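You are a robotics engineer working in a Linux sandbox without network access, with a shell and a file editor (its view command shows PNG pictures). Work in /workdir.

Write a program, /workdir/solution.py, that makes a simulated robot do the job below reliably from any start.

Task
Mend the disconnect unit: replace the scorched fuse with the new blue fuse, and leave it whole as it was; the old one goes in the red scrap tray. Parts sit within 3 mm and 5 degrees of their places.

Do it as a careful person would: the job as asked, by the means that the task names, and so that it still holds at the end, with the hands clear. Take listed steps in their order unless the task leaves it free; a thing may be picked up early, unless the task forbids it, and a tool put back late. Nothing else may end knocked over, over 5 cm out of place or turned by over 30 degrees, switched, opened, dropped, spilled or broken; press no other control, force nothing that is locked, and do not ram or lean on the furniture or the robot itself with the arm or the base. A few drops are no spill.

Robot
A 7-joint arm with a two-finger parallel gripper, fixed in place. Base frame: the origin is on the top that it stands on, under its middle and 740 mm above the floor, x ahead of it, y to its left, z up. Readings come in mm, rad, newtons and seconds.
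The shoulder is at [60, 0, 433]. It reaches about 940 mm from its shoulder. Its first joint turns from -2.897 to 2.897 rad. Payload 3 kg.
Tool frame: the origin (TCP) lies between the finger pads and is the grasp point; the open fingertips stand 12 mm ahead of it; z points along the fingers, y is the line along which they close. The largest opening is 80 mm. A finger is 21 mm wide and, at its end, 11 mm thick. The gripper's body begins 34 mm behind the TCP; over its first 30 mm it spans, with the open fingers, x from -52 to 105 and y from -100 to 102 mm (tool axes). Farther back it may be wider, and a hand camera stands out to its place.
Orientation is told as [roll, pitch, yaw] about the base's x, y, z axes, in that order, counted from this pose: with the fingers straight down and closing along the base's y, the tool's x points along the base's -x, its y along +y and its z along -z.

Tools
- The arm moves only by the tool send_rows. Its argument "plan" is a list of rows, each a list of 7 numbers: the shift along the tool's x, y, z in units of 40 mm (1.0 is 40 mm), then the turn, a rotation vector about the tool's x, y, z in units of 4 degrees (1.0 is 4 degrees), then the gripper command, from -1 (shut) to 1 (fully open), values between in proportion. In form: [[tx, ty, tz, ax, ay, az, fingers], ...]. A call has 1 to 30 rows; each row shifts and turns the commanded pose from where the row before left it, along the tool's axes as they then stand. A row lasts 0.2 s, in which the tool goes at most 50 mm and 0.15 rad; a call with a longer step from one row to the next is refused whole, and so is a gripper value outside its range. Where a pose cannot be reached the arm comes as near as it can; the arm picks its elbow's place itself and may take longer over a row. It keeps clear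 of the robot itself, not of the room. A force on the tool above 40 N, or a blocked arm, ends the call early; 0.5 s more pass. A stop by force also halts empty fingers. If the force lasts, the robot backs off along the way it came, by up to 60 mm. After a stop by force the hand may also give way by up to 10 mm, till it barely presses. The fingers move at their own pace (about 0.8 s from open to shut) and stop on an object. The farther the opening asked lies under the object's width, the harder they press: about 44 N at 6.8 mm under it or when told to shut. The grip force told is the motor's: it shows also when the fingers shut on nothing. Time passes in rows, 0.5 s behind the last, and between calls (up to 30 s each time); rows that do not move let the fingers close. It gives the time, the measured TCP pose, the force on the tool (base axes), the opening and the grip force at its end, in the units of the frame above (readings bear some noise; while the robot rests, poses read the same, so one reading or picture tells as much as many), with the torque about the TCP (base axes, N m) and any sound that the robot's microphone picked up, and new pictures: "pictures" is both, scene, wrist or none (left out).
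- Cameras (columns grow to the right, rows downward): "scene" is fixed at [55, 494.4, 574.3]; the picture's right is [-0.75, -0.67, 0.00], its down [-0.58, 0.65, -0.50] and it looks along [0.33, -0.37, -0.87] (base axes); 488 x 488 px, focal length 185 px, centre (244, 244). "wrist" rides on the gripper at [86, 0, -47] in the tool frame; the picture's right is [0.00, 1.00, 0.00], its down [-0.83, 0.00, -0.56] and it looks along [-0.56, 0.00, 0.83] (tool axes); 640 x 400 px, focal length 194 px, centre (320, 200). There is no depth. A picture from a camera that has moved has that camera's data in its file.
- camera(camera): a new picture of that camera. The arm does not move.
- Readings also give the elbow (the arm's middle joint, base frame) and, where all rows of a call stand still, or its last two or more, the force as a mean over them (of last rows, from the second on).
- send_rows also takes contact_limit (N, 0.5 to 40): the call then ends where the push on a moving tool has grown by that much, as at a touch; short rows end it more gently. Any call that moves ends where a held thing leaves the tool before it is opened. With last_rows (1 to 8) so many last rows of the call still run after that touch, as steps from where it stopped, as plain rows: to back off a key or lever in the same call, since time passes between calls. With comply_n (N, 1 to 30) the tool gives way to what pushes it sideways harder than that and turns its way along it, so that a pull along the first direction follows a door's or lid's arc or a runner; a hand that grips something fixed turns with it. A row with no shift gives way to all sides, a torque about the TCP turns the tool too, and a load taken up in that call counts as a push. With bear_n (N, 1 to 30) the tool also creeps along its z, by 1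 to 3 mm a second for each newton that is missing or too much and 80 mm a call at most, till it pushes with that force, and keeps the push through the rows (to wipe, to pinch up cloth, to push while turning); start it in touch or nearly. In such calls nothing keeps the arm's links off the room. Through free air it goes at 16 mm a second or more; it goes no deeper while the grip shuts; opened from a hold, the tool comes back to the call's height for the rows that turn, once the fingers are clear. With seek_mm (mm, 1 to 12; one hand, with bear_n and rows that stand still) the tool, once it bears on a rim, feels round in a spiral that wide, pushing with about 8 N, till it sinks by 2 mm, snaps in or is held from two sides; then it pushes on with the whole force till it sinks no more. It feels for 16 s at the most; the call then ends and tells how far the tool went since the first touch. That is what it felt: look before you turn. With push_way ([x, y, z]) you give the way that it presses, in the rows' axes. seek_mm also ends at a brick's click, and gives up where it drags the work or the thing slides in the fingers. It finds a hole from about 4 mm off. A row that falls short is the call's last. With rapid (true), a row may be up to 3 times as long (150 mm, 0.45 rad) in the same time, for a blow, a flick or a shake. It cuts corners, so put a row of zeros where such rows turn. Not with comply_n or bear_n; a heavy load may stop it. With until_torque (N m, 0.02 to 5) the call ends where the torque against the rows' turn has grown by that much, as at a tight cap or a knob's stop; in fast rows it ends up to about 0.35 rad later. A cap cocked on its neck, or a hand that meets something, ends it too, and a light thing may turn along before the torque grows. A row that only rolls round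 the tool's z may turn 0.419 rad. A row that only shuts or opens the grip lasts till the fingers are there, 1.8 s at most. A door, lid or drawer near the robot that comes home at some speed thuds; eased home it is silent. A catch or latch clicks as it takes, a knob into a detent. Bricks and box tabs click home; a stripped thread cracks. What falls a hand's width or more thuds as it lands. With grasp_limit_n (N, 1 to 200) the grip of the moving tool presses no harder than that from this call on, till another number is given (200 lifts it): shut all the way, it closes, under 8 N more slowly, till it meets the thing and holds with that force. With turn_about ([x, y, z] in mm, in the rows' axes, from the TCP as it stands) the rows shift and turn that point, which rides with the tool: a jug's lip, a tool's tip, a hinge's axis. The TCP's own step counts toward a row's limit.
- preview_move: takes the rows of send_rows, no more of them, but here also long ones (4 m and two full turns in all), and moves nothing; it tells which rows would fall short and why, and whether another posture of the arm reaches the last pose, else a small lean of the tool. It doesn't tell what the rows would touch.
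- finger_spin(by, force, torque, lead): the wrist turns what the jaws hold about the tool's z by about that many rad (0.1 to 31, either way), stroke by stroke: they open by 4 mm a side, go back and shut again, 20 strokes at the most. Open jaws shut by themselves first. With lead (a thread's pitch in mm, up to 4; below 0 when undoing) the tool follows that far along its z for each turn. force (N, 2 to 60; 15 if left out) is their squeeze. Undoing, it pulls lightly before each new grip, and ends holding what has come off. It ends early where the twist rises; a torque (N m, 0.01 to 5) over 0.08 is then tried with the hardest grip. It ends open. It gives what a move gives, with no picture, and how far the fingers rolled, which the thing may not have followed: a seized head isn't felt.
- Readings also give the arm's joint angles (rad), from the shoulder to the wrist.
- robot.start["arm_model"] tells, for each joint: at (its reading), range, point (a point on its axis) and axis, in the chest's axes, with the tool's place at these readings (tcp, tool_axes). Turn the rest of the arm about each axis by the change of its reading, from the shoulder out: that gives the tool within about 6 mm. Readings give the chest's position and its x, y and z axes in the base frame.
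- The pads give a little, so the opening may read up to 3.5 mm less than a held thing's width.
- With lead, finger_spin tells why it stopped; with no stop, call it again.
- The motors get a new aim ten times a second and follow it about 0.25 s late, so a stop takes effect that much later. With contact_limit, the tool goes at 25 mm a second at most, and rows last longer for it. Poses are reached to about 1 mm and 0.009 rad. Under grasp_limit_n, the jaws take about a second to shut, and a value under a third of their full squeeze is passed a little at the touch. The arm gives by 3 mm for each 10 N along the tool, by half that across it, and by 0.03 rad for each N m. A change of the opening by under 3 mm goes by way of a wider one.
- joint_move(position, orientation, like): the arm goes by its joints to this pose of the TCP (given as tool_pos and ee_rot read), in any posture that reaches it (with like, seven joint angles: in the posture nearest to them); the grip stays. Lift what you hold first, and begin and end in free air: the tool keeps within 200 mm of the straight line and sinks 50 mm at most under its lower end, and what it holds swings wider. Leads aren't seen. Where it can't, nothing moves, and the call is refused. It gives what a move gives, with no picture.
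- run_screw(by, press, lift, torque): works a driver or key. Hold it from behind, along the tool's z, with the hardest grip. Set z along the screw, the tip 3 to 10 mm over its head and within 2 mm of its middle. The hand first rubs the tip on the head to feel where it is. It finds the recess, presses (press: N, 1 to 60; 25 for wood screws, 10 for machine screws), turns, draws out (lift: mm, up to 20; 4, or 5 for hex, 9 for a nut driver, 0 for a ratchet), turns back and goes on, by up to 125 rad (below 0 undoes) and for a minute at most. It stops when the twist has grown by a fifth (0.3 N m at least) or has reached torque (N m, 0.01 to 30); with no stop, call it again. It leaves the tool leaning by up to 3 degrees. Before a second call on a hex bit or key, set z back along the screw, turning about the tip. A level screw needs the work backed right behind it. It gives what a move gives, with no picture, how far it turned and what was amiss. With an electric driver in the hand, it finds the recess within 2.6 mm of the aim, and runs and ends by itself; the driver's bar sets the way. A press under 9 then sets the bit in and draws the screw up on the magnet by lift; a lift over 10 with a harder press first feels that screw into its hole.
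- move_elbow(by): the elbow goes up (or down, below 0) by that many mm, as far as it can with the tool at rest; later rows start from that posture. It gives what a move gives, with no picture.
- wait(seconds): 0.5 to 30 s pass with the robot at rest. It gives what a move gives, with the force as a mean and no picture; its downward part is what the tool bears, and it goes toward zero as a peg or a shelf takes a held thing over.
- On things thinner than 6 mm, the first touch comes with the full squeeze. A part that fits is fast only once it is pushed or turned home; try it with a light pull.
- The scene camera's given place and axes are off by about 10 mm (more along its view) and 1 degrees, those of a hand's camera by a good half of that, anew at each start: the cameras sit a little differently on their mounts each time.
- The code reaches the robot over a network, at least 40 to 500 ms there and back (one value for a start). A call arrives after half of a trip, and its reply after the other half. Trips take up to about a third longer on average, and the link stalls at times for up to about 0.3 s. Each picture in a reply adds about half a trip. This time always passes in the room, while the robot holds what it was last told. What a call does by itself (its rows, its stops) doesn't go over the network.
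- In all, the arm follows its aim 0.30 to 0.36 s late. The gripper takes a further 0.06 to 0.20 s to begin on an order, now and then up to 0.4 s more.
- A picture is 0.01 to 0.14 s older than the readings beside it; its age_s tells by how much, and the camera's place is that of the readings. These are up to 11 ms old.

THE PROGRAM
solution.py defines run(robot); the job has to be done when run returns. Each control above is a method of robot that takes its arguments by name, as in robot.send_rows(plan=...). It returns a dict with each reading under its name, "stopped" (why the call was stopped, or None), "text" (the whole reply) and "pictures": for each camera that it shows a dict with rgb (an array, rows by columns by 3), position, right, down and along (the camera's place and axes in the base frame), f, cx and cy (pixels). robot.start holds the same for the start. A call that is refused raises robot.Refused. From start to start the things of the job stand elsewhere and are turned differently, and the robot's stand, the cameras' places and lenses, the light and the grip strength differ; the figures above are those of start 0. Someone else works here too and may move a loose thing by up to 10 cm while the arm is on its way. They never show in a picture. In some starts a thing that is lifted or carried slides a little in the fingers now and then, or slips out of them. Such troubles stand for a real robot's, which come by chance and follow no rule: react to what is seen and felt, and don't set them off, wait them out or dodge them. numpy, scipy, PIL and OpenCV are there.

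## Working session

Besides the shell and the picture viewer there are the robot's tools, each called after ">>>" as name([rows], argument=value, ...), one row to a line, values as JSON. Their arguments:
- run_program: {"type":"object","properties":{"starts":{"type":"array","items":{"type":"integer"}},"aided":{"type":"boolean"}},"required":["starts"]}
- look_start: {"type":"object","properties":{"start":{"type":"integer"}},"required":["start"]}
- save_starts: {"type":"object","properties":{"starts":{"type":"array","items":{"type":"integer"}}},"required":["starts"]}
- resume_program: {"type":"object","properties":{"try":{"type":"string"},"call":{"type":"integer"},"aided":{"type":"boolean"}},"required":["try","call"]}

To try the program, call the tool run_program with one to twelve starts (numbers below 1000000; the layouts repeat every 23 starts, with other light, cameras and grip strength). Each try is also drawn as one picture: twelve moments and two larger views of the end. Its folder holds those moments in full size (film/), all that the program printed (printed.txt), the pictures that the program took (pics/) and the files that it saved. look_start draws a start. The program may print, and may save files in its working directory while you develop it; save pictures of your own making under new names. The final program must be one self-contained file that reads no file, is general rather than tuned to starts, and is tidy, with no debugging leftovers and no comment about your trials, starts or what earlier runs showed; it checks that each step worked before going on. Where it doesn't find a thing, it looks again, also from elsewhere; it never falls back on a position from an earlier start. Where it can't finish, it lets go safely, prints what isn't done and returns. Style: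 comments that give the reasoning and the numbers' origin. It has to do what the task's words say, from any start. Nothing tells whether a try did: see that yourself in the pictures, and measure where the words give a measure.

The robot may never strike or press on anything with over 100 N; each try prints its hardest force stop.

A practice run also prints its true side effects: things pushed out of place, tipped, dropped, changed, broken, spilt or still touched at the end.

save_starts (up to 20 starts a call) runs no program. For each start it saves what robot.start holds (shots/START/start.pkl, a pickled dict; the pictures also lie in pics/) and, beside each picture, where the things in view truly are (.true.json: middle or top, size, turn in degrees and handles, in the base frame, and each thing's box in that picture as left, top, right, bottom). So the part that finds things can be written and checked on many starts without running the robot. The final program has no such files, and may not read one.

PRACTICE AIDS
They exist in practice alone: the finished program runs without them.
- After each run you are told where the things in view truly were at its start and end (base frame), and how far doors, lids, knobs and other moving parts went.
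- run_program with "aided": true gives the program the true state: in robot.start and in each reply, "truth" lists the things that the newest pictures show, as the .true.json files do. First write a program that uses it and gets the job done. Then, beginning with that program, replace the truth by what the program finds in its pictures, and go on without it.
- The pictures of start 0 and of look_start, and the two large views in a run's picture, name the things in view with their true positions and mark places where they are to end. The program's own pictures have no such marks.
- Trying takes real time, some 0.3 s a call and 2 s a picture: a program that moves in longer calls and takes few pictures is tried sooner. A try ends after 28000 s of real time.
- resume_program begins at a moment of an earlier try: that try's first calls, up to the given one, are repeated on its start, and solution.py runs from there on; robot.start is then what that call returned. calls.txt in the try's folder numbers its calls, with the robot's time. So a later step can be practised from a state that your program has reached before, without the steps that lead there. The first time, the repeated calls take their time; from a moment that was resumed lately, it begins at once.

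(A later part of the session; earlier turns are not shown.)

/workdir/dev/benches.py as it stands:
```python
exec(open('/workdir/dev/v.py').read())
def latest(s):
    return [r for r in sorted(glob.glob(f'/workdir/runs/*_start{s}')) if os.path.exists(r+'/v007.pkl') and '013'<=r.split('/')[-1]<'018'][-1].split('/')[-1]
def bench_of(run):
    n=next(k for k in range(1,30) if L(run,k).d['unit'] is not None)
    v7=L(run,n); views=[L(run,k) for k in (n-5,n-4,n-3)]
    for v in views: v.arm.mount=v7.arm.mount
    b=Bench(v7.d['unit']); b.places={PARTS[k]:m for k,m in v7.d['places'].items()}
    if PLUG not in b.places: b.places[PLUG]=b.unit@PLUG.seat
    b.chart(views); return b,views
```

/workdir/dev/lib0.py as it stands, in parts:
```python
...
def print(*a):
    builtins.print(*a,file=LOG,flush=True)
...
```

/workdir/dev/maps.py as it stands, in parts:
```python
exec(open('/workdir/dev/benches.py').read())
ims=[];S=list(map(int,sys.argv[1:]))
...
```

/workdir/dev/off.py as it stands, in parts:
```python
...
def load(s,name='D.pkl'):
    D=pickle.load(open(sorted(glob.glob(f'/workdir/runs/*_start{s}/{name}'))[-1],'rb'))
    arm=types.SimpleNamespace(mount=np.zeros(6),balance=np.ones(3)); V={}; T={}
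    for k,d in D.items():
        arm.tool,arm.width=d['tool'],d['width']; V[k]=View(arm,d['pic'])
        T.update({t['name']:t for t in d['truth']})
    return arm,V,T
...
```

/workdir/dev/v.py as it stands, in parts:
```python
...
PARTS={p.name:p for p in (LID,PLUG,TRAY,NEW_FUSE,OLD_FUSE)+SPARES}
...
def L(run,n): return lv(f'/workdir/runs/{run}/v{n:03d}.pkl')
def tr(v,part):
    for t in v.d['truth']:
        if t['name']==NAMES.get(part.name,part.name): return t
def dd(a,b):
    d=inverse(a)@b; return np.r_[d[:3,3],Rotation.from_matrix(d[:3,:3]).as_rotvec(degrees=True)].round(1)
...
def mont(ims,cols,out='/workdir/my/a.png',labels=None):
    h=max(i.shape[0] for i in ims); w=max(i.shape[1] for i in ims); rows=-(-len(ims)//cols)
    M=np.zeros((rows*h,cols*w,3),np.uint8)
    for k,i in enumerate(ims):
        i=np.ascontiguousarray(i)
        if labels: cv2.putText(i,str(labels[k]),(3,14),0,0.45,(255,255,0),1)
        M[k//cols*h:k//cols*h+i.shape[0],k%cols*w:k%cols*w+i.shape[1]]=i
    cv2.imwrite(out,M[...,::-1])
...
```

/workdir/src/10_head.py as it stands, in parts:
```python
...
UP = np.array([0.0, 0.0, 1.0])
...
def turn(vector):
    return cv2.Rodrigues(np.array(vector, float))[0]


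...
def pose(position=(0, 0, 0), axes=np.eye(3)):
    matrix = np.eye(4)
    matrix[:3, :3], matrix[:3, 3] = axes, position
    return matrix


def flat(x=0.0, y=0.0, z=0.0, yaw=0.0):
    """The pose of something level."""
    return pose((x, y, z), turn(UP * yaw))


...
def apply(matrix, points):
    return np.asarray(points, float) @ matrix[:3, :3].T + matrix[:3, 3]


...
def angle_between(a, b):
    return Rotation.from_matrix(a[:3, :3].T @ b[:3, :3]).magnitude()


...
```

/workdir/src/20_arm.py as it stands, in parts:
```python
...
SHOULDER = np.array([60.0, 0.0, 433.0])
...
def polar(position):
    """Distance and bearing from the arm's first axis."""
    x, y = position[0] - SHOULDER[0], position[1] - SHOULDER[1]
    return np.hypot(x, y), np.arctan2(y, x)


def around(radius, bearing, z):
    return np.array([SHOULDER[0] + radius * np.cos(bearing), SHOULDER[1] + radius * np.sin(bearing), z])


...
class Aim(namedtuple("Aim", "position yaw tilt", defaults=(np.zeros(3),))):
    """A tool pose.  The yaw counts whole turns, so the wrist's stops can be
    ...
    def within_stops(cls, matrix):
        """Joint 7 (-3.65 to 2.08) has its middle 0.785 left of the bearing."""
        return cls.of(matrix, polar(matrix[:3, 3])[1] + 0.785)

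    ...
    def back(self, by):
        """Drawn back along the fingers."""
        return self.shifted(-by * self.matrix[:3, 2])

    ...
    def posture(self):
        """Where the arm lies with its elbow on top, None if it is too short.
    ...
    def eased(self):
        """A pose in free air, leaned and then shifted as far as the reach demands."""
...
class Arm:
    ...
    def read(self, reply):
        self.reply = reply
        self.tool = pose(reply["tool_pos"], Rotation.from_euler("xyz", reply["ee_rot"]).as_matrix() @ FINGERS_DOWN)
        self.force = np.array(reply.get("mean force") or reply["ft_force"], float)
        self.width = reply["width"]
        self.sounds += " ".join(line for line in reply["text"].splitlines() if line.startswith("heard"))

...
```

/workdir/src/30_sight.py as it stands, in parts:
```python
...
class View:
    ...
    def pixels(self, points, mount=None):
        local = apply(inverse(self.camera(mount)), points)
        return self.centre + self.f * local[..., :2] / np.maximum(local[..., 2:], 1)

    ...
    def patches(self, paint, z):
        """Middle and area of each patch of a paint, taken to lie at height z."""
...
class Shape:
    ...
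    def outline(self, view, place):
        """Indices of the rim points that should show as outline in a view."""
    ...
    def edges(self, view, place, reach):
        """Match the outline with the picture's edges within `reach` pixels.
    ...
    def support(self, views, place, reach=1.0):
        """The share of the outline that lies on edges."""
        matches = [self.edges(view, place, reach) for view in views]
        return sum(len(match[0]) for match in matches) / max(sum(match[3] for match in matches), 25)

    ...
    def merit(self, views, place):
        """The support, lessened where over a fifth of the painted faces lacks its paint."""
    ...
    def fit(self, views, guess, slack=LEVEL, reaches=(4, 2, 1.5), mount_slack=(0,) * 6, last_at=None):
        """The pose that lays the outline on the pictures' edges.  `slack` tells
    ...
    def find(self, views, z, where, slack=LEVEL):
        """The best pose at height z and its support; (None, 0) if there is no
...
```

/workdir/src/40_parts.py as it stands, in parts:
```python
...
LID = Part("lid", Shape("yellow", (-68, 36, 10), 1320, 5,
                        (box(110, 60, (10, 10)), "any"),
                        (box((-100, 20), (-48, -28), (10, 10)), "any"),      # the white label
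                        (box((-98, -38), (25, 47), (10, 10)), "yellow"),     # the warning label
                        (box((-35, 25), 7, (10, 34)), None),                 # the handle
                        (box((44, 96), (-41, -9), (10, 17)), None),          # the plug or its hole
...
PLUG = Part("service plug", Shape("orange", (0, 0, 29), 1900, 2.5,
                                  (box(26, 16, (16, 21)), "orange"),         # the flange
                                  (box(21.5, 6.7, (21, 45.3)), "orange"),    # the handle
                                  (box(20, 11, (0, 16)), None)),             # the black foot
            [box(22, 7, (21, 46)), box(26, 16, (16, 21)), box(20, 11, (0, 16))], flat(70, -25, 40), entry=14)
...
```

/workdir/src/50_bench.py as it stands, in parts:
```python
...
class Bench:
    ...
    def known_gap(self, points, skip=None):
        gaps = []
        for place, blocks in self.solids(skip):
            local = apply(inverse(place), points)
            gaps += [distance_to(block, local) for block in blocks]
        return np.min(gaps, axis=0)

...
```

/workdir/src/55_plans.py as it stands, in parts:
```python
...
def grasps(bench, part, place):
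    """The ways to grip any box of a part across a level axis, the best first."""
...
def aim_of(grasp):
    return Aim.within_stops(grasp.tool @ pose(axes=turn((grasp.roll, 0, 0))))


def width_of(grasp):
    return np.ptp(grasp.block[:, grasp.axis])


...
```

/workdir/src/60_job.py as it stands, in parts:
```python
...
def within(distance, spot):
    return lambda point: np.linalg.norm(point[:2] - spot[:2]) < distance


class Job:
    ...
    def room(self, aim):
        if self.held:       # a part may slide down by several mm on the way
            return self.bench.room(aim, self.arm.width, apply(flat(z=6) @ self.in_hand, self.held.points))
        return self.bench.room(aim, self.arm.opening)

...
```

```bash
cd /workdir && export OMP_NUM_THREADS=1 && cat > /tmp/t.py <<'E'
exec(open('/workdir/dev/v.py').read())
m=pickle.load(open('/workdir/shots/0/start.pkl','rb'))['arm_model']
def fk(q):
    T=pose(m['tcp'],np.array(m['tool_axes']).T)
    for k in range(6,-1,-1):
        p=np.array(m['point'][k]); T=pose(p,turn(np.array(m['axis'][k])*(q[k]-m['at'][k])))@pose(-p)@T
    return flat(z=433)@T
for a in ([1.09,0.24,0.72,2.41,2.85,-0.57,-1.11],[1.09,0.51,0.34,2.1,2.84,-0.57,-2.33],[1.46,0.48,0.39,2.4,2.6,-0.34,-0.82]):
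    a=np.array(a); T=fk(a); p=Aim.within_stops(T).posture(); e=p.elbow-SHOULDER
    b=np.array([p.joint1,np.arctan2(e[:2]@[np.cos(p.joint1),np.sin(p.joint1)],e[2])-0.255,0,p.joint4,0,p.joint6,p.joint7])
    print(T[:3,3],b,[ (np.linalg.norm((fk(a+s*(b-a))-T)[:2,3]).round(),(fk(a+s*(b-a))-T)[2,3].round(),np.degrees(angle_between(T,fk(a+s*(b-a)))).round()) for s in (0.25,0.5,0.75,1)])
print('q6 over r (cols) and z (rows)')
for z in (30,100,130,170,250): print(z,[round(float(Aim(around(r,0,z),0).posture().joint6),2) for r in (270,300,350,400,450,500,600,700)])
E
python /tmp/t.py | sed 's/np.float64//g'
```

```text
[ 10.27 320.72 237.44] [ 1.72 -0.25  0.    2.96  0.    0.43  1.71] [((109.0), (9.0), (22.0)), ((136.0), (32.0), (27.0)), ((90.0), (26.0), (18.0)), ((0.0), (-0.0), (0.0))]
[148.49 400.08 184.4 ] [1.35 0.15 0.   2.69 0.   0.29 0.52] [((104.0), (10.0), (20.0)), ((132.0), (30.0), (25.0)), ((90.0), (24.0), (17.0)), ((1.0), (-0.0), (0.0))]
[  8.5  321.35 132.52] [1.73 0.23 0.   2.91 0.   0.01 1.72] [((76.0), (4.0), (10.0)), ((98.0), (11.0), (12.0)), ((69.0), (9.0), (8.0)), ((1.0), (-0.0), (0.0))]
q6 over r (cols) and z (rows)
30 [-0.43, -0.34, -0.21, -0.09, 0.03, 0.14, 0.36, 0.63]
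100 [-0.23, -0.15, -0.04, 0.06, 0.16, 0.25, 0.45, 0.69]
130 [-0.11, -0.05, 0.05, 0.13, 0.22, 0.31, 0.5, 0.72]
170 [0.09, 0.12, 0.18, 0.25, 0.32, 0.39, 0.56, 0.77]
250 [0.52, 0.49, 0.48, 0.5, 0.53, 0.58, 0.72, 0.9]
```

```bash
cd /workdir && export OMP_NUM_THREADS=1 && grep -v "^            " runs/024_start25/log.txt | sed -n '/take service plug/,/take lid/p' | grep -E "\->" | cut -c1-150; tail -12 runs/024_start25/log.txt | cut -c1-150; cat > /tmp/t.py <<'E'
exec(open('/workdir/dev/benches.py').read())
b,views=bench_of('024_start25'); v=L('024_start25',23); b.places={PARTS[k]:m for k,m in v.d['places'].items()}
b.places[LID]=b.unit@LID.seat
P=b.places[PLUG]; print(dd(b.unit,P), polar(P[:3,3]))
for g in list(grasps(b,PLUG,P))[:6]:
    a=aim_of(g); print(round(g.cost),[round(float(b.room(a.back(w).eased() if w else a,width_of(g)+g.spare,skip=PLUG)),1) for w in (0,35,90)])
cells=apply(b.unit,b.GRID)
im=np.zeros(cells.shape[:2]+(3,),np.uint8); im[b.bare_within>0]=(190,180,150)
im[b.leaflet_within==0]=(120,120,255); im[b.known_gap(cells+UP*3)<0]=(60,60,60); im[b.strange_within==0]=(255,0,255)
ims=[cv2.resize(np.ascontiguousarray(im.transpose(1,0,2)[::-1]),None,fx=2,fy=2,interpolation=0)]
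ims+=[L('024_start26',n).rgb.astype(np.uint8) for n in (1,2,3)]
mont(ims,2)
for n in (2,3):
    v=L('024_start26',n); T=tr(v,LID); print(n,v.d['mount'],LID.shape.find([v],44,lambda p:True,(10,10,10,0.02,0.02,0.1))[1],[(m.round(),round(a)) for m,a in v.patches('yellow',54)],T and T['centre'])
E
python /tmp/t.py
```

```text
  66.6 c9        -> cost 0 w 14.0 spare 18 roll 0 tool in part [ 0.  0. 38.  0.  0.  0.]
  77.2 c13       -> True hold [ 0.8  0.  -2.7  0.   0.1 -0. ] truth-est [-0.4 -0.4  2.1] yaw -0.2 w 13.3 T (array([-0.4, -0.4, 15.6]), 0)
  97.2 c20       -> True [155.4 -87.4  40.7  -0.   -0.1 -45. ] lean 0 left at 0
  97.2 c20       -> True [ 64.3 -25.7   0.    0.    0.   -0.7] truth-est [ 93.6 -61.5   0. ] yaw -44.3
 256.0 c73       ! stopped in row 8: the force on the tool changed by as much as was asked; the commanded pose now lies on the ro [] F [ 1.   0.3 -0.7
 270.5 c81       ! None ['heard: snap'] F [-3.45 -2.67 15.75] w 13.9 z 71.0
 270.5 c81       -> True short [ 0.1 -0.1 -0.1] F [-3.45 -2.67 15.75]
 270.5 c81     release
 279.1 c85     view 23 q5 0.89 miss [-1.   0.9  0.9 -0.2  0.3  0. ]
 279.1 c85     there 219 of 220
 279.1 c85   take service plug
 279.1 c85     approach service plug
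 279.1 c85       EXC Trouble('there is no room for the fingers at the service plug')
 279.1 c85     EXC Trouble('there is no room for the fingers at the service plug')
 279.1 c85   withdraw
 305.1 c86   end; real 354 cpu 66
[ 64.3 -25.7   0.    0.    0.   -0.7] (np.float64(514.5377925310714), np.float64(0.5633614295532885))
0 [-5.0, 7.0, 47.8]
3 [-5.0, 7.0, 51.0]
3 [-5.0, 7.0, 45.0]
4 [-5.0, 7.0, 47.8]
6 [-5.0, 7.0, 55.2]
6 [-5.0, 7.0, 42.1]
2 [0. 0. 0. 0. 0. 0.] 0.9138380320680682 [(array([ 1734., -1226.]), 40488), (array([283., 661.]), 469), (array([197., 400.]), 1081)] [230.0, 480.0, 61.0]
3 [-1.3  -0.88 -3.32  0.01  0.    0.01] 0.4879131791352633 [(array([196., 416.]), 932), (array([297., 447.]), 95), (array([288., 707.]), 671)] [230.0, 480.0, 61.0]
```

View /workdir/my/a.png

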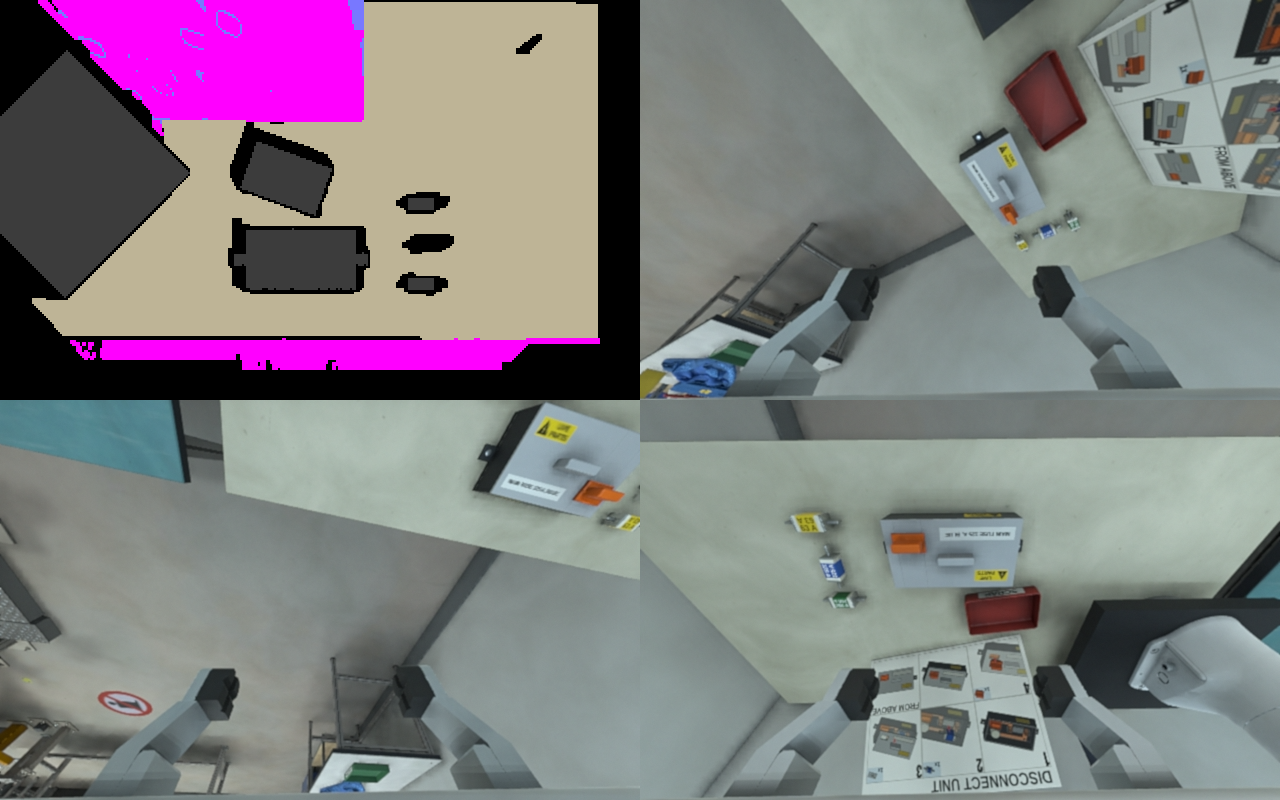

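```bash
cd /workdir && export OMP_NUM_THREADS=1 && cat > /tmp/t.py <<'E'
exec(open('/workdir/dev/v.py').read())
ims=[]
def over(v,part,X,c,w,s):
    c=v.pixels(np.array([c]))[0].astype(int); bx=(max(c[0]-w,0),max(c[1]-w,0),c[0]+w,c[1]+w)
    im=cv2.resize(v.rgb.astype(np.uint8)[bx[1]:bx[3],bx[0]:bx[2]],None,fx=s,fy=s)
    if X is None: return im
    for p in (v.pixels(apply(X,part.shape.points[part.shape.outline(v,X)]))-bx[:2])*s: cv2.circle(im,(int(p[0]),int(p[1])),1,(255,0,0),-1)
    for p in (v.pixels(apply(X,part.shape.edges(v,X,1.0)[0]))-bx[:2])*s: cv2.circle(im,(int(p[0]),int(p[1])),1,(0,255,0),-1)
    return im
SL=(10,10,10,0.02,0.02,0.1)
for n in (1,3):
    v=L('024_start26',n); T=tr(v,LID); P=flat(*T['centre'][:2],44,np.radians(T['yaw']))
    Q,s=LID.shape.find([v],44,lambda p:True,SL); F=LID.shape.fit([v],P,SL,(6,3,2,1.5))
    print(n,[(m.round(),round(a)) for m,a in v.patches('yellow',54)],s,Q is not None and (dd(P,Q),LID.shape.support([v],Q)),'from truth',LID.shape.merit([v],F),LID.shape.support([v],F),dd(P,F))
    ims+=[over(v,LID,Q,T['centre'],80,2.6),over(v,LID,F,T['centre'],80,2.6)]
v=L('024_start25',9); T=tr(v,PLUG); P=flat(*T['centre'][:2],0,np.radians(T['yaw'])); print(T,dd(v.d['unit'],P))
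Q,s=PLUG.shape.find([v],0,within(160,P[:3,3])); F,m=PLUG.shape.find([v],0,within(30,P[:3,3])); print(s,m,[(m.round(),round(a)) for m,a in v.patches('orange',29)])
ims+=[over(v,PLUG,Q,T['centre'],130,1.6),over(v,PLUG,F,T['centre'],130,1.6)]
mont(ims,3)
E
python /tmp/t.py
```

```text
1 [(array([2978.,  583.]), 62270), (array([279., 686.]), 324), (array([-118.,  619.]), 155), (array([200., 409.]), 917), (array([-111.,  501.]), 145)] 0.5993971118488328 (array([-3.3, -6.1, -2.5, -1.9, -0.2,  0.2]), 0.9321266968325792) from truth 0.5685688526339487 0.7330316742081447 [ 11.1  -3.3 -30.4   5.9  -4.9   0.3]
3 [(array([196., 416.]), 932), (array([297., 447.]), 95), (array([288., 707.]), 671)] 0.4879131791352633 (array([ 4.3, -2.1,  0.7, -0.2,  0.6,  0.1]), 0.96875) from truth 0.4786734566849997 0.9642857142857143 [ 4.3 -2.1  0.7 -0.1  0.6  0.1]
{'name': 'orange service plug', 'centre': [605.0, 296.0, 23.0], 'size': [52.0, 32.0, 46.0], 'yaw': 0.0, 'tilt': 0, 'foot_top_z': [0.0, 46.0]} [157.1 -88.4   0.    0.    0.  -45. ]
0 0 [(array([621., 373.]), 96), (array([659., 307.]), 273), (array([270., 586.]), 710), (array([368., 292.]), 28), (array([329., 388.]), 4750), (array([287., 270.]), 1209)]
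```

View /workdir/my/a.png

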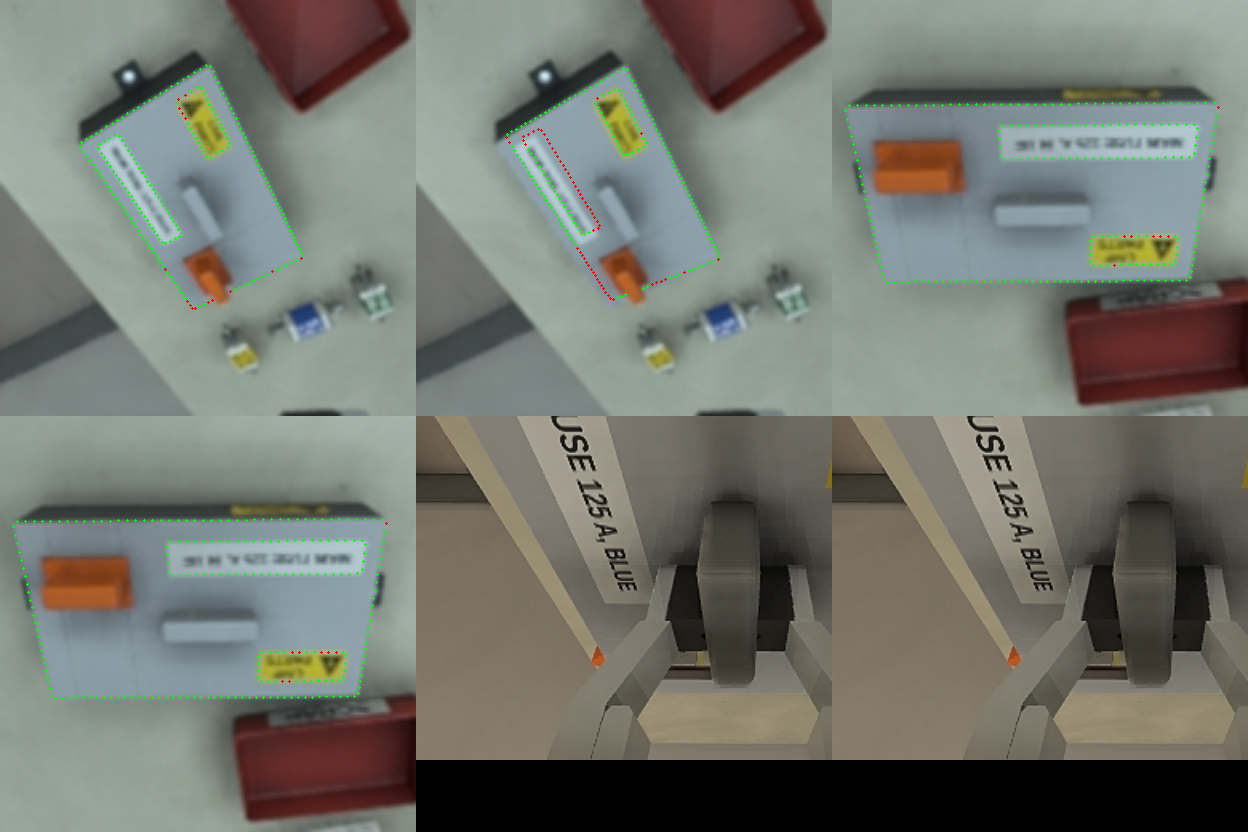

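```bash
cd /workdir && ls && wc -l src/* dev/* && cat build.sh && cat src/10_head.py src/20_arm.py
```

```text
__pycache__
build.sh
dev
my
pics
runs
shots
solution.py
src
start0
   119 src/10_head.py
   197 src/20_arm.py
   296 src/30_sight.py
   103 src/40_parts.py
   136 src/50_bench.py
   131 src/55_plans.py
   433 src/60_job.py
     9 dev/H.pkl
    10 dev/benches.py
    45 dev/cal0.py
    17 dev/drops.py
    17 dev/e1.py
    29 dev/e2.py
    38 dev/e3.py
    25 dev/e4.py
    20 dev/e5.py
    18 dev/e6.py
    22 dev/ff.py
    26 dev/geo.py
     1 dev/h17.npy
    24 dev/inject.py
    85 dev/lib0.py
    26 dev/look.py
    10 dev/maps.py
    13 dev/mont.py
    30 dev/off.py
    22 dev/plans.py
    13 dev/restore.py
    16 dev/show.py
    27 dev/sights.py
    20 dev/stat.py
     2 dev/sub.py
    37 dev/v.py
    73 dev/wrap.py
  2090 total
#!/bin/sh
# build.sh [dev ["SALT=..;CHANCE={..};SPREAD=..;TILT=.."]]
cd /workdir; cat src/[1-8]*.py > solution.py; [ "$1" = dev ] && cat dev/wrap.py >> solution.py
[ -n "$2" ] && { echo "$2" >> solution.py; cat dev/inject.py >> solution.py; }
python -m py_compile solution.py && wc -l solution.py
"""Replace the scorched fuse of the disconnect unit with the blue one.

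The leaflet builds the unit up as fuse, lid, service plug, so it comes apart
the other way round.  Plug and lid wait on the table meanwhile.

The hand camera finds everything.  Its mount is up to a centimetre off while
the fits leave about 1 mm and 1 degree, so it is first calibrated on the lid.
Lengths are in mm, angles in rad, forces in N; poses are 4 x 4 matrices.
"""
import functools
import heapq
import itertools
from collections import namedtuple

import cv2
import numpy as np
from scipy import ndimage
from scipy.spatial.transform import Rotation

UP = np.array([0.0, 0.0, 1.0])


class Trouble(Exception):
    """A step failed and there is no way left to mend it."""


class Mishap(Exception):
    """A part is not where or as it should be; it has to be found and gripped anew."""


# ------------------------------------------------------------------ geometry

def turn(vector):
    return cv2.Rodrigues(np.array(vector, float))[0]


def cross(a, b):
    return np.array([a[1] * b[2] - a[2] * b[1], a[2] * b[0] - a[0] * b[2], a[0] * b[1] - a[1] * b[0]])


def unit_vector(vector):
    return vector / np.sqrt(vector @ vector)


def pose(position=(0, 0, 0), axes=np.eye(3)):
    matrix = np.eye(4)
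    matrix[:3, :3], matrix[:3, 3] = axes, position
    return matrix


def flat(x=0.0, y=0.0, z=0.0, yaw=0.0):
    """The pose of something level."""
    return pose((x, y, z), turn(UP * yaw))


def inverse(matrix):
    return np.linalg.inv(matrix)


def apply(matrix, points):
    return np.asarray(points, float) @ matrix[:3, :3].T + matrix[:3, 3]


def heading(matrix):
    return np.arctan2(matrix[1, 0], matrix[0, 0])


def wrap(angle):
    return (angle + np.pi) % (2 * np.pi) - np.pi


def angle_between(a, b):
    return Rotation.from_matrix(a[:3, :3].T @ b[:3, :3]).magnitude()


def apart(a, b):
    """How far two poses differ, in mm at 50 mm from their origin."""
    return np.linalg.norm(a[:3, 3] - b[:3, 3]) + 50 * angle_between(a, b)


def lean_of(matrix):
    """How far the z axis is from pointing up."""
    return np.arccos(np.clip(matrix[2, 2], -1, 1))


def squared(matrix, axis, direction, pivot):
    """Turned about one of its points till one of its axes is parallel to a direction."""
    normal = np.cross(matrix[:3, axis], direction) * np.sign(matrix[:3, axis] @ direction)
    spin = normal / np.sinc(np.arcsin(min(np.linalg.norm(normal), 1)) / np.pi)
    return pose(apply(matrix, pivot), turn(spin) @ matrix[:3, :3]) @ pose(-pivot)


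def box(x, y, z):
    """Lower and upper corner; a single number stands for a half-width."""
    return np.array([(-s, s) if np.isscalar(s) else s for s in (x, y, z)], float).T


def filling(block, spacing):
    """Points all through a box, its faces included."""
    lines = [np.linspace(a, b, int(np.ceil((b - a) / spacing)) + 1) for a, b in block.T]
    return np.stack(np.meshgrid(*lines), -1).reshape(-1, 3)


def distance_to(block, points):
    """Distance from a box, negative inside it."""
    x, y, z = (np.maximum(block[0, k] - points[..., k], points[..., k] - block[1, k]) for k in range(3))
    outside = np.sqrt(np.maximum(x, 0) ** 2 + np.maximum(y, 0) ** 2 + np.maximum(z, 0) ** 2)
    return outside + np.minimum(np.maximum(np.maximum(x, y), z), 0)


def crosses(block, eye, points):
    """Whether the lines from the eye to the points pass through a box."""
    step = points - eye
    step = np.where(np.abs(step) < 1e-9, 1e-9, step)
    a, b = (block[0] - eye) / step, (block[1] - eye) / step
    enter, leave = np.minimum(a, b).max(-1), np.maximum(a, b).min(-1)
    return (enter < leave) & (leave > 0) & (enter < 1)


# ----------------------------------------------------------------------- arm

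FINGERS_DOWN = np.diag([-1.0, 1.0, -1.0])   # the tool's axes at orientation zero
SHOULDER = np.array([60.0, 0.0, 433.0])
OPEN = 80.0


def polar(position):
    """Distance and bearing from the arm's first axis."""
    x, y = position[0] - SHOULDER[0], position[1] - SHOULDER[1]
    return np.hypot(x, y), np.arctan2(y, x)


def around(radius, bearing, z):
    return np.array([SHOULDER[0] + radius * np.cos(bearing), SHOULDER[1] + radius * np.sin(bearing), z])


Posture = namedtuple("Posture", "joint1 joint4 joint6 joint7 elbow wrist")


class Aim(namedtuple("Aim", "position yaw tilt", defaults=(np.zeros(3),))):
    """A tool pose.  The yaw counts whole turns, so the wrist's stops can be
    planned for; the tilt is a level rotation vector in the base frame."""

    @classmethod
    def of(cls, matrix, near_yaw):
        axis = np.cross(-UP, matrix[:3, 2])
        tilt = axis / np.sinc(min(lean_of(-matrix), 3.1) / np.pi)
        yaw = heading(turn(-tilt) @ matrix[:3, :3] @ FINGERS_DOWN)
        return cls(matrix[:3, 3].copy(), near_yaw + wrap(yaw - near_yaw), tilt)

    @classmethod
    def within_stops(cls, matrix):
        """Joint 7 (-3.65 to 2.08) has its middle 0.785 left of the bearing."""
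        return cls.of(matrix, polar(matrix[:3, 3])[1] + 0.785)

    @property
    def matrix(self):
        return pose(self.position, turn(self.tilt) @ turn(UP * self.yaw) @ FINGERS_DOWN)

    def shifted(self, by):
        return self._replace(position=self.position + by)

    def back(self, by):
        """Drawn back along the fingers."""
        return self.shifted(-by * self.matrix[:3, 2])

    def at_height(self, z):
        return self.shifted(UP * (z - self.position[2]))

    def towards(self, goal, share):
        """Part of the way to the goal, in an arc round the robot's base."""
        (r0, b0), (r1, b1) = polar(self.position), polar(goal.position)
        z = self.position[2] + share * (goal.position[2] - self.position[2])
        return Aim(around(r0 + share * (r1 - r0), b0 + share * (b1 - b0), z),
                   self.yaw + share * (goal.yaw - self.yaw),
                   self.tilt + share * (goal.tilt - self.tilt))

    def posture(self):
        """Where the arm lies with its elbow on top, None if it is too short.
        The link lengths and offsets are those of the robot's arm model."""
        _, closing, fingers = self.matrix[:3, :3].T
        upper, fore = np.hypot(316, 82.5), np.hypot(384, 82.5)
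        wrist, hinge = self.position - 207 * fingers, None
        for _ in range(4):      # the wrist's place and its hinge depend on each other
            out, bearing = polar(wrist)
            across = np.array([-np.sin(bearing), np.cos(bearing), 0])
            # A slight lean sideways is taken up by the elbow, a strong one turns the hinge.
            hinge = across if hinge is None or abs(fingers @ across) < 0.3 else cross(forearm, fingers)
            offset = unit_vector(cross(fingers, hinge))
            wrist = self.position - 207 * fingers - 88 * offset
            (out, bearing), up = polar(wrist), wrist[2] - SHOULDER[2]
            span = np.hypot(out, up)
            rise = np.arctan2(out, up) - np.arccos(min((upper**2 + span**2 - fore**2) / (2 * upper * span), 1))
            bend = np.arccos(np.clip((span**2 - upper**2 - fore**2) / (2 * upper * fore), -1, 1))
            slope = rise + bend + np.arctan2(82.5, 384)
            forearm = around(np.sin(slope), bearing, np.cos(slope)) - around(0, 0, 0)
        if span > upper + fore - 6:
            return None
        hinge = cross(offset, fingers)
        roll = np.arctan2(cross(hinge, closing) @ fingers, hinge @ closing)
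        return Posture(bearing, slope - rise + np.arctan2(82.5, 316),
                       np.arctan2(cross(forearm, fingers) @ hinge, forearm @ fingers),
                       bearing - self.yaw + wrap(roll - bearing + self.yaw),
                       around(upper * np.sin(rise), bearing, SHOULDER[2] + upper * np.cos(rise)), wrist)

    def reachable(self):
        """The joint ranges of the arm model, less a small margin."""
        arm = self.posture()
        return bool(arm) and abs(arm.joint1) < 2.8 and arm.joint4 < 3.0 and arm.joint6 > -0.52 and -3.55 < arm.joint7 < 1.98

    def eased(self):
        """A pose in free air, leaned and then shifted as far as the reach demands."""
        radius, bearing = polar(self.position)
        outward = np.array([np.cos(bearing), np.sin(bearing), 0]) * (1 if radius < 450 else -1)
        for k in range(25):
            aim = Aim(self.position + 10 * max(k - 6, 0) * outward, self.yaw,
                      self.tilt + 0.05 * min(k, 6) * np.cross(UP, outward))
            if aim.reachable():
                return aim
        return self


class Arm:
    """Moves by rows.  Rows count from the commanded pose, which differs from
    the measured one under load, so both are kept."""

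    def __init__(self, robot):
        self.robot = robot
        self.mount = np.zeros(6)      # the hand camera's offset from its nominal place
        self.opening = min(robot.start["width"], OPEN)
        self.sounds = ""
        self.trail = []               # the poses that it has come through
        self.read(robot.start)
        q = robot.start["joint angles"]
        self.aim = Aim.of(self.tool, q[0] + q[2] - q[4] - q[6])

    def read(self, reply):
        self.reply = reply
        self.tool = pose(reply["tool_pos"], Rotation.from_euler("xyz", reply["ee_rot"]).as_matrix() @ FINGERS_DOWN)
        self.force = np.array(reply.get("mean force") or reply["ft_force"], float)
        self.width = reply["width"]
        self.sounds += " ".join(line for line in reply["text"].splitlines() if line.startswith("heard"))

    @property
    def position(self):
        return self.tool[:3, 3]

    def follow(self, aims, settle=0, look=False, **options):
        """Go through the poses, one a row.  False if the arm stopped short."""
        aims = list(aims)
        aims += (aims or [self.aim])[-1:] * settle
        for first in range(0, len(aims), 30):
            batch = aims[first:first + 30]
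            rows, before = [], self.aim.matrix
            for aim in batch:
                step, before = inverse(before) @ aim.matrix, aim.matrix
                spin = Rotation.from_matrix(step[:3, :3]).as_rotvec(degrees=True)
                rows.append([float(x) for x in (*step[:3, 3] / 40, *spin / 4, self.opening / 40 - 1)])
            if look and first + 30 >= len(aims):
                options["pictures"] = "wrist"
            self.read(self.robot.send_rows(plan=rows, **options))
            if self.reply["stopped"] or "out of reach" in self.reply["text"]:
                passed = [self.aim] + batch
                nearest = np.argmin([apart(aim.matrix, self.tool) for aim in passed])
                self.aim, self.trail = Aim.of(self.tool, passed[nearest].yaw), self.trail + passed[:nearest]
                return False
            self.aim, self.trail = batch[-1], batch
        return True

    def way(self, start, goal, pace):
        """Rows of at most `pace` mm; long ways start and end gently."""
        radius = max(polar(start.position)[0], polar(goal.position)[0])
        sweep = abs(polar(goal.position)[1] - polar(start.position)[1])
        length = max(np.linalg.norm(goal.position - start.position), radius * sweep)
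        spin = np.hypot(goal.yaw - start.yaw, np.linalg.norm(goal.tilt - start.tilt))
        rows = max(1, int(np.ceil(max(length / pace, spin / min(0.12, pace / 100)))))
        steps = np.ones(rows) if pace < 10 or rows < 2 else np.r_[0.35, 0.65, np.ones(rows - 2), 0.65, 0.35]
        return [start.towards(goal, share) for share in np.cumsum(steps) / steps.sum()]

    def move(self, *goals, pace=40.0, **options):
        aims = [self.aim]
        for goal in goals:
            aims += self.way(aims[-1], goal, pace)
        return self.follow(aims[1:], **options)

    def trimmed(self, aim):
        """The command that lands on a nearby pose: the arm at rest misses its
        command by up to 1 mm, and would miss this one alike."""
        now = Aim.of(self.tool, self.aim.yaw)
        return Aim(*(wanted + told - got for wanted, told, got in zip(aim, self.aim, now)))

    def retreat(self):
        """After a stop, go a few rows back along the way it came."""
        self.move(*self.trail[:-5:-1], pace=9)

    def relax(self):
        """Command the pose that the arm has, so that it presses on nothing."""
        self.follow([Aim.of(self.tool, self.aim.yaw)], settle=1)

    def fingers(self, opening):
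        """Open or shut on the spot; six rows cover the lag and the stroke."""
        self.opening = opening
        for _ in range(3):
            if self.follow([], settle=6):
                return
        raise Trouble("the fingers are blocked")

    def view(self):
        """A picture from where the hand is, with the pose read beside it."""
        if "wrist" not in (self.reply.get("pictures") or {}):
            self.follow([], settle=2, look=True)
        if "wrist" not in (self.reply.get("pictures") or {}):
            self.reply["pictures"] = self.robot.camera(camera="wrist")["pictures"]
        return View(self, self.reply["pictures"]["wrist"])
```

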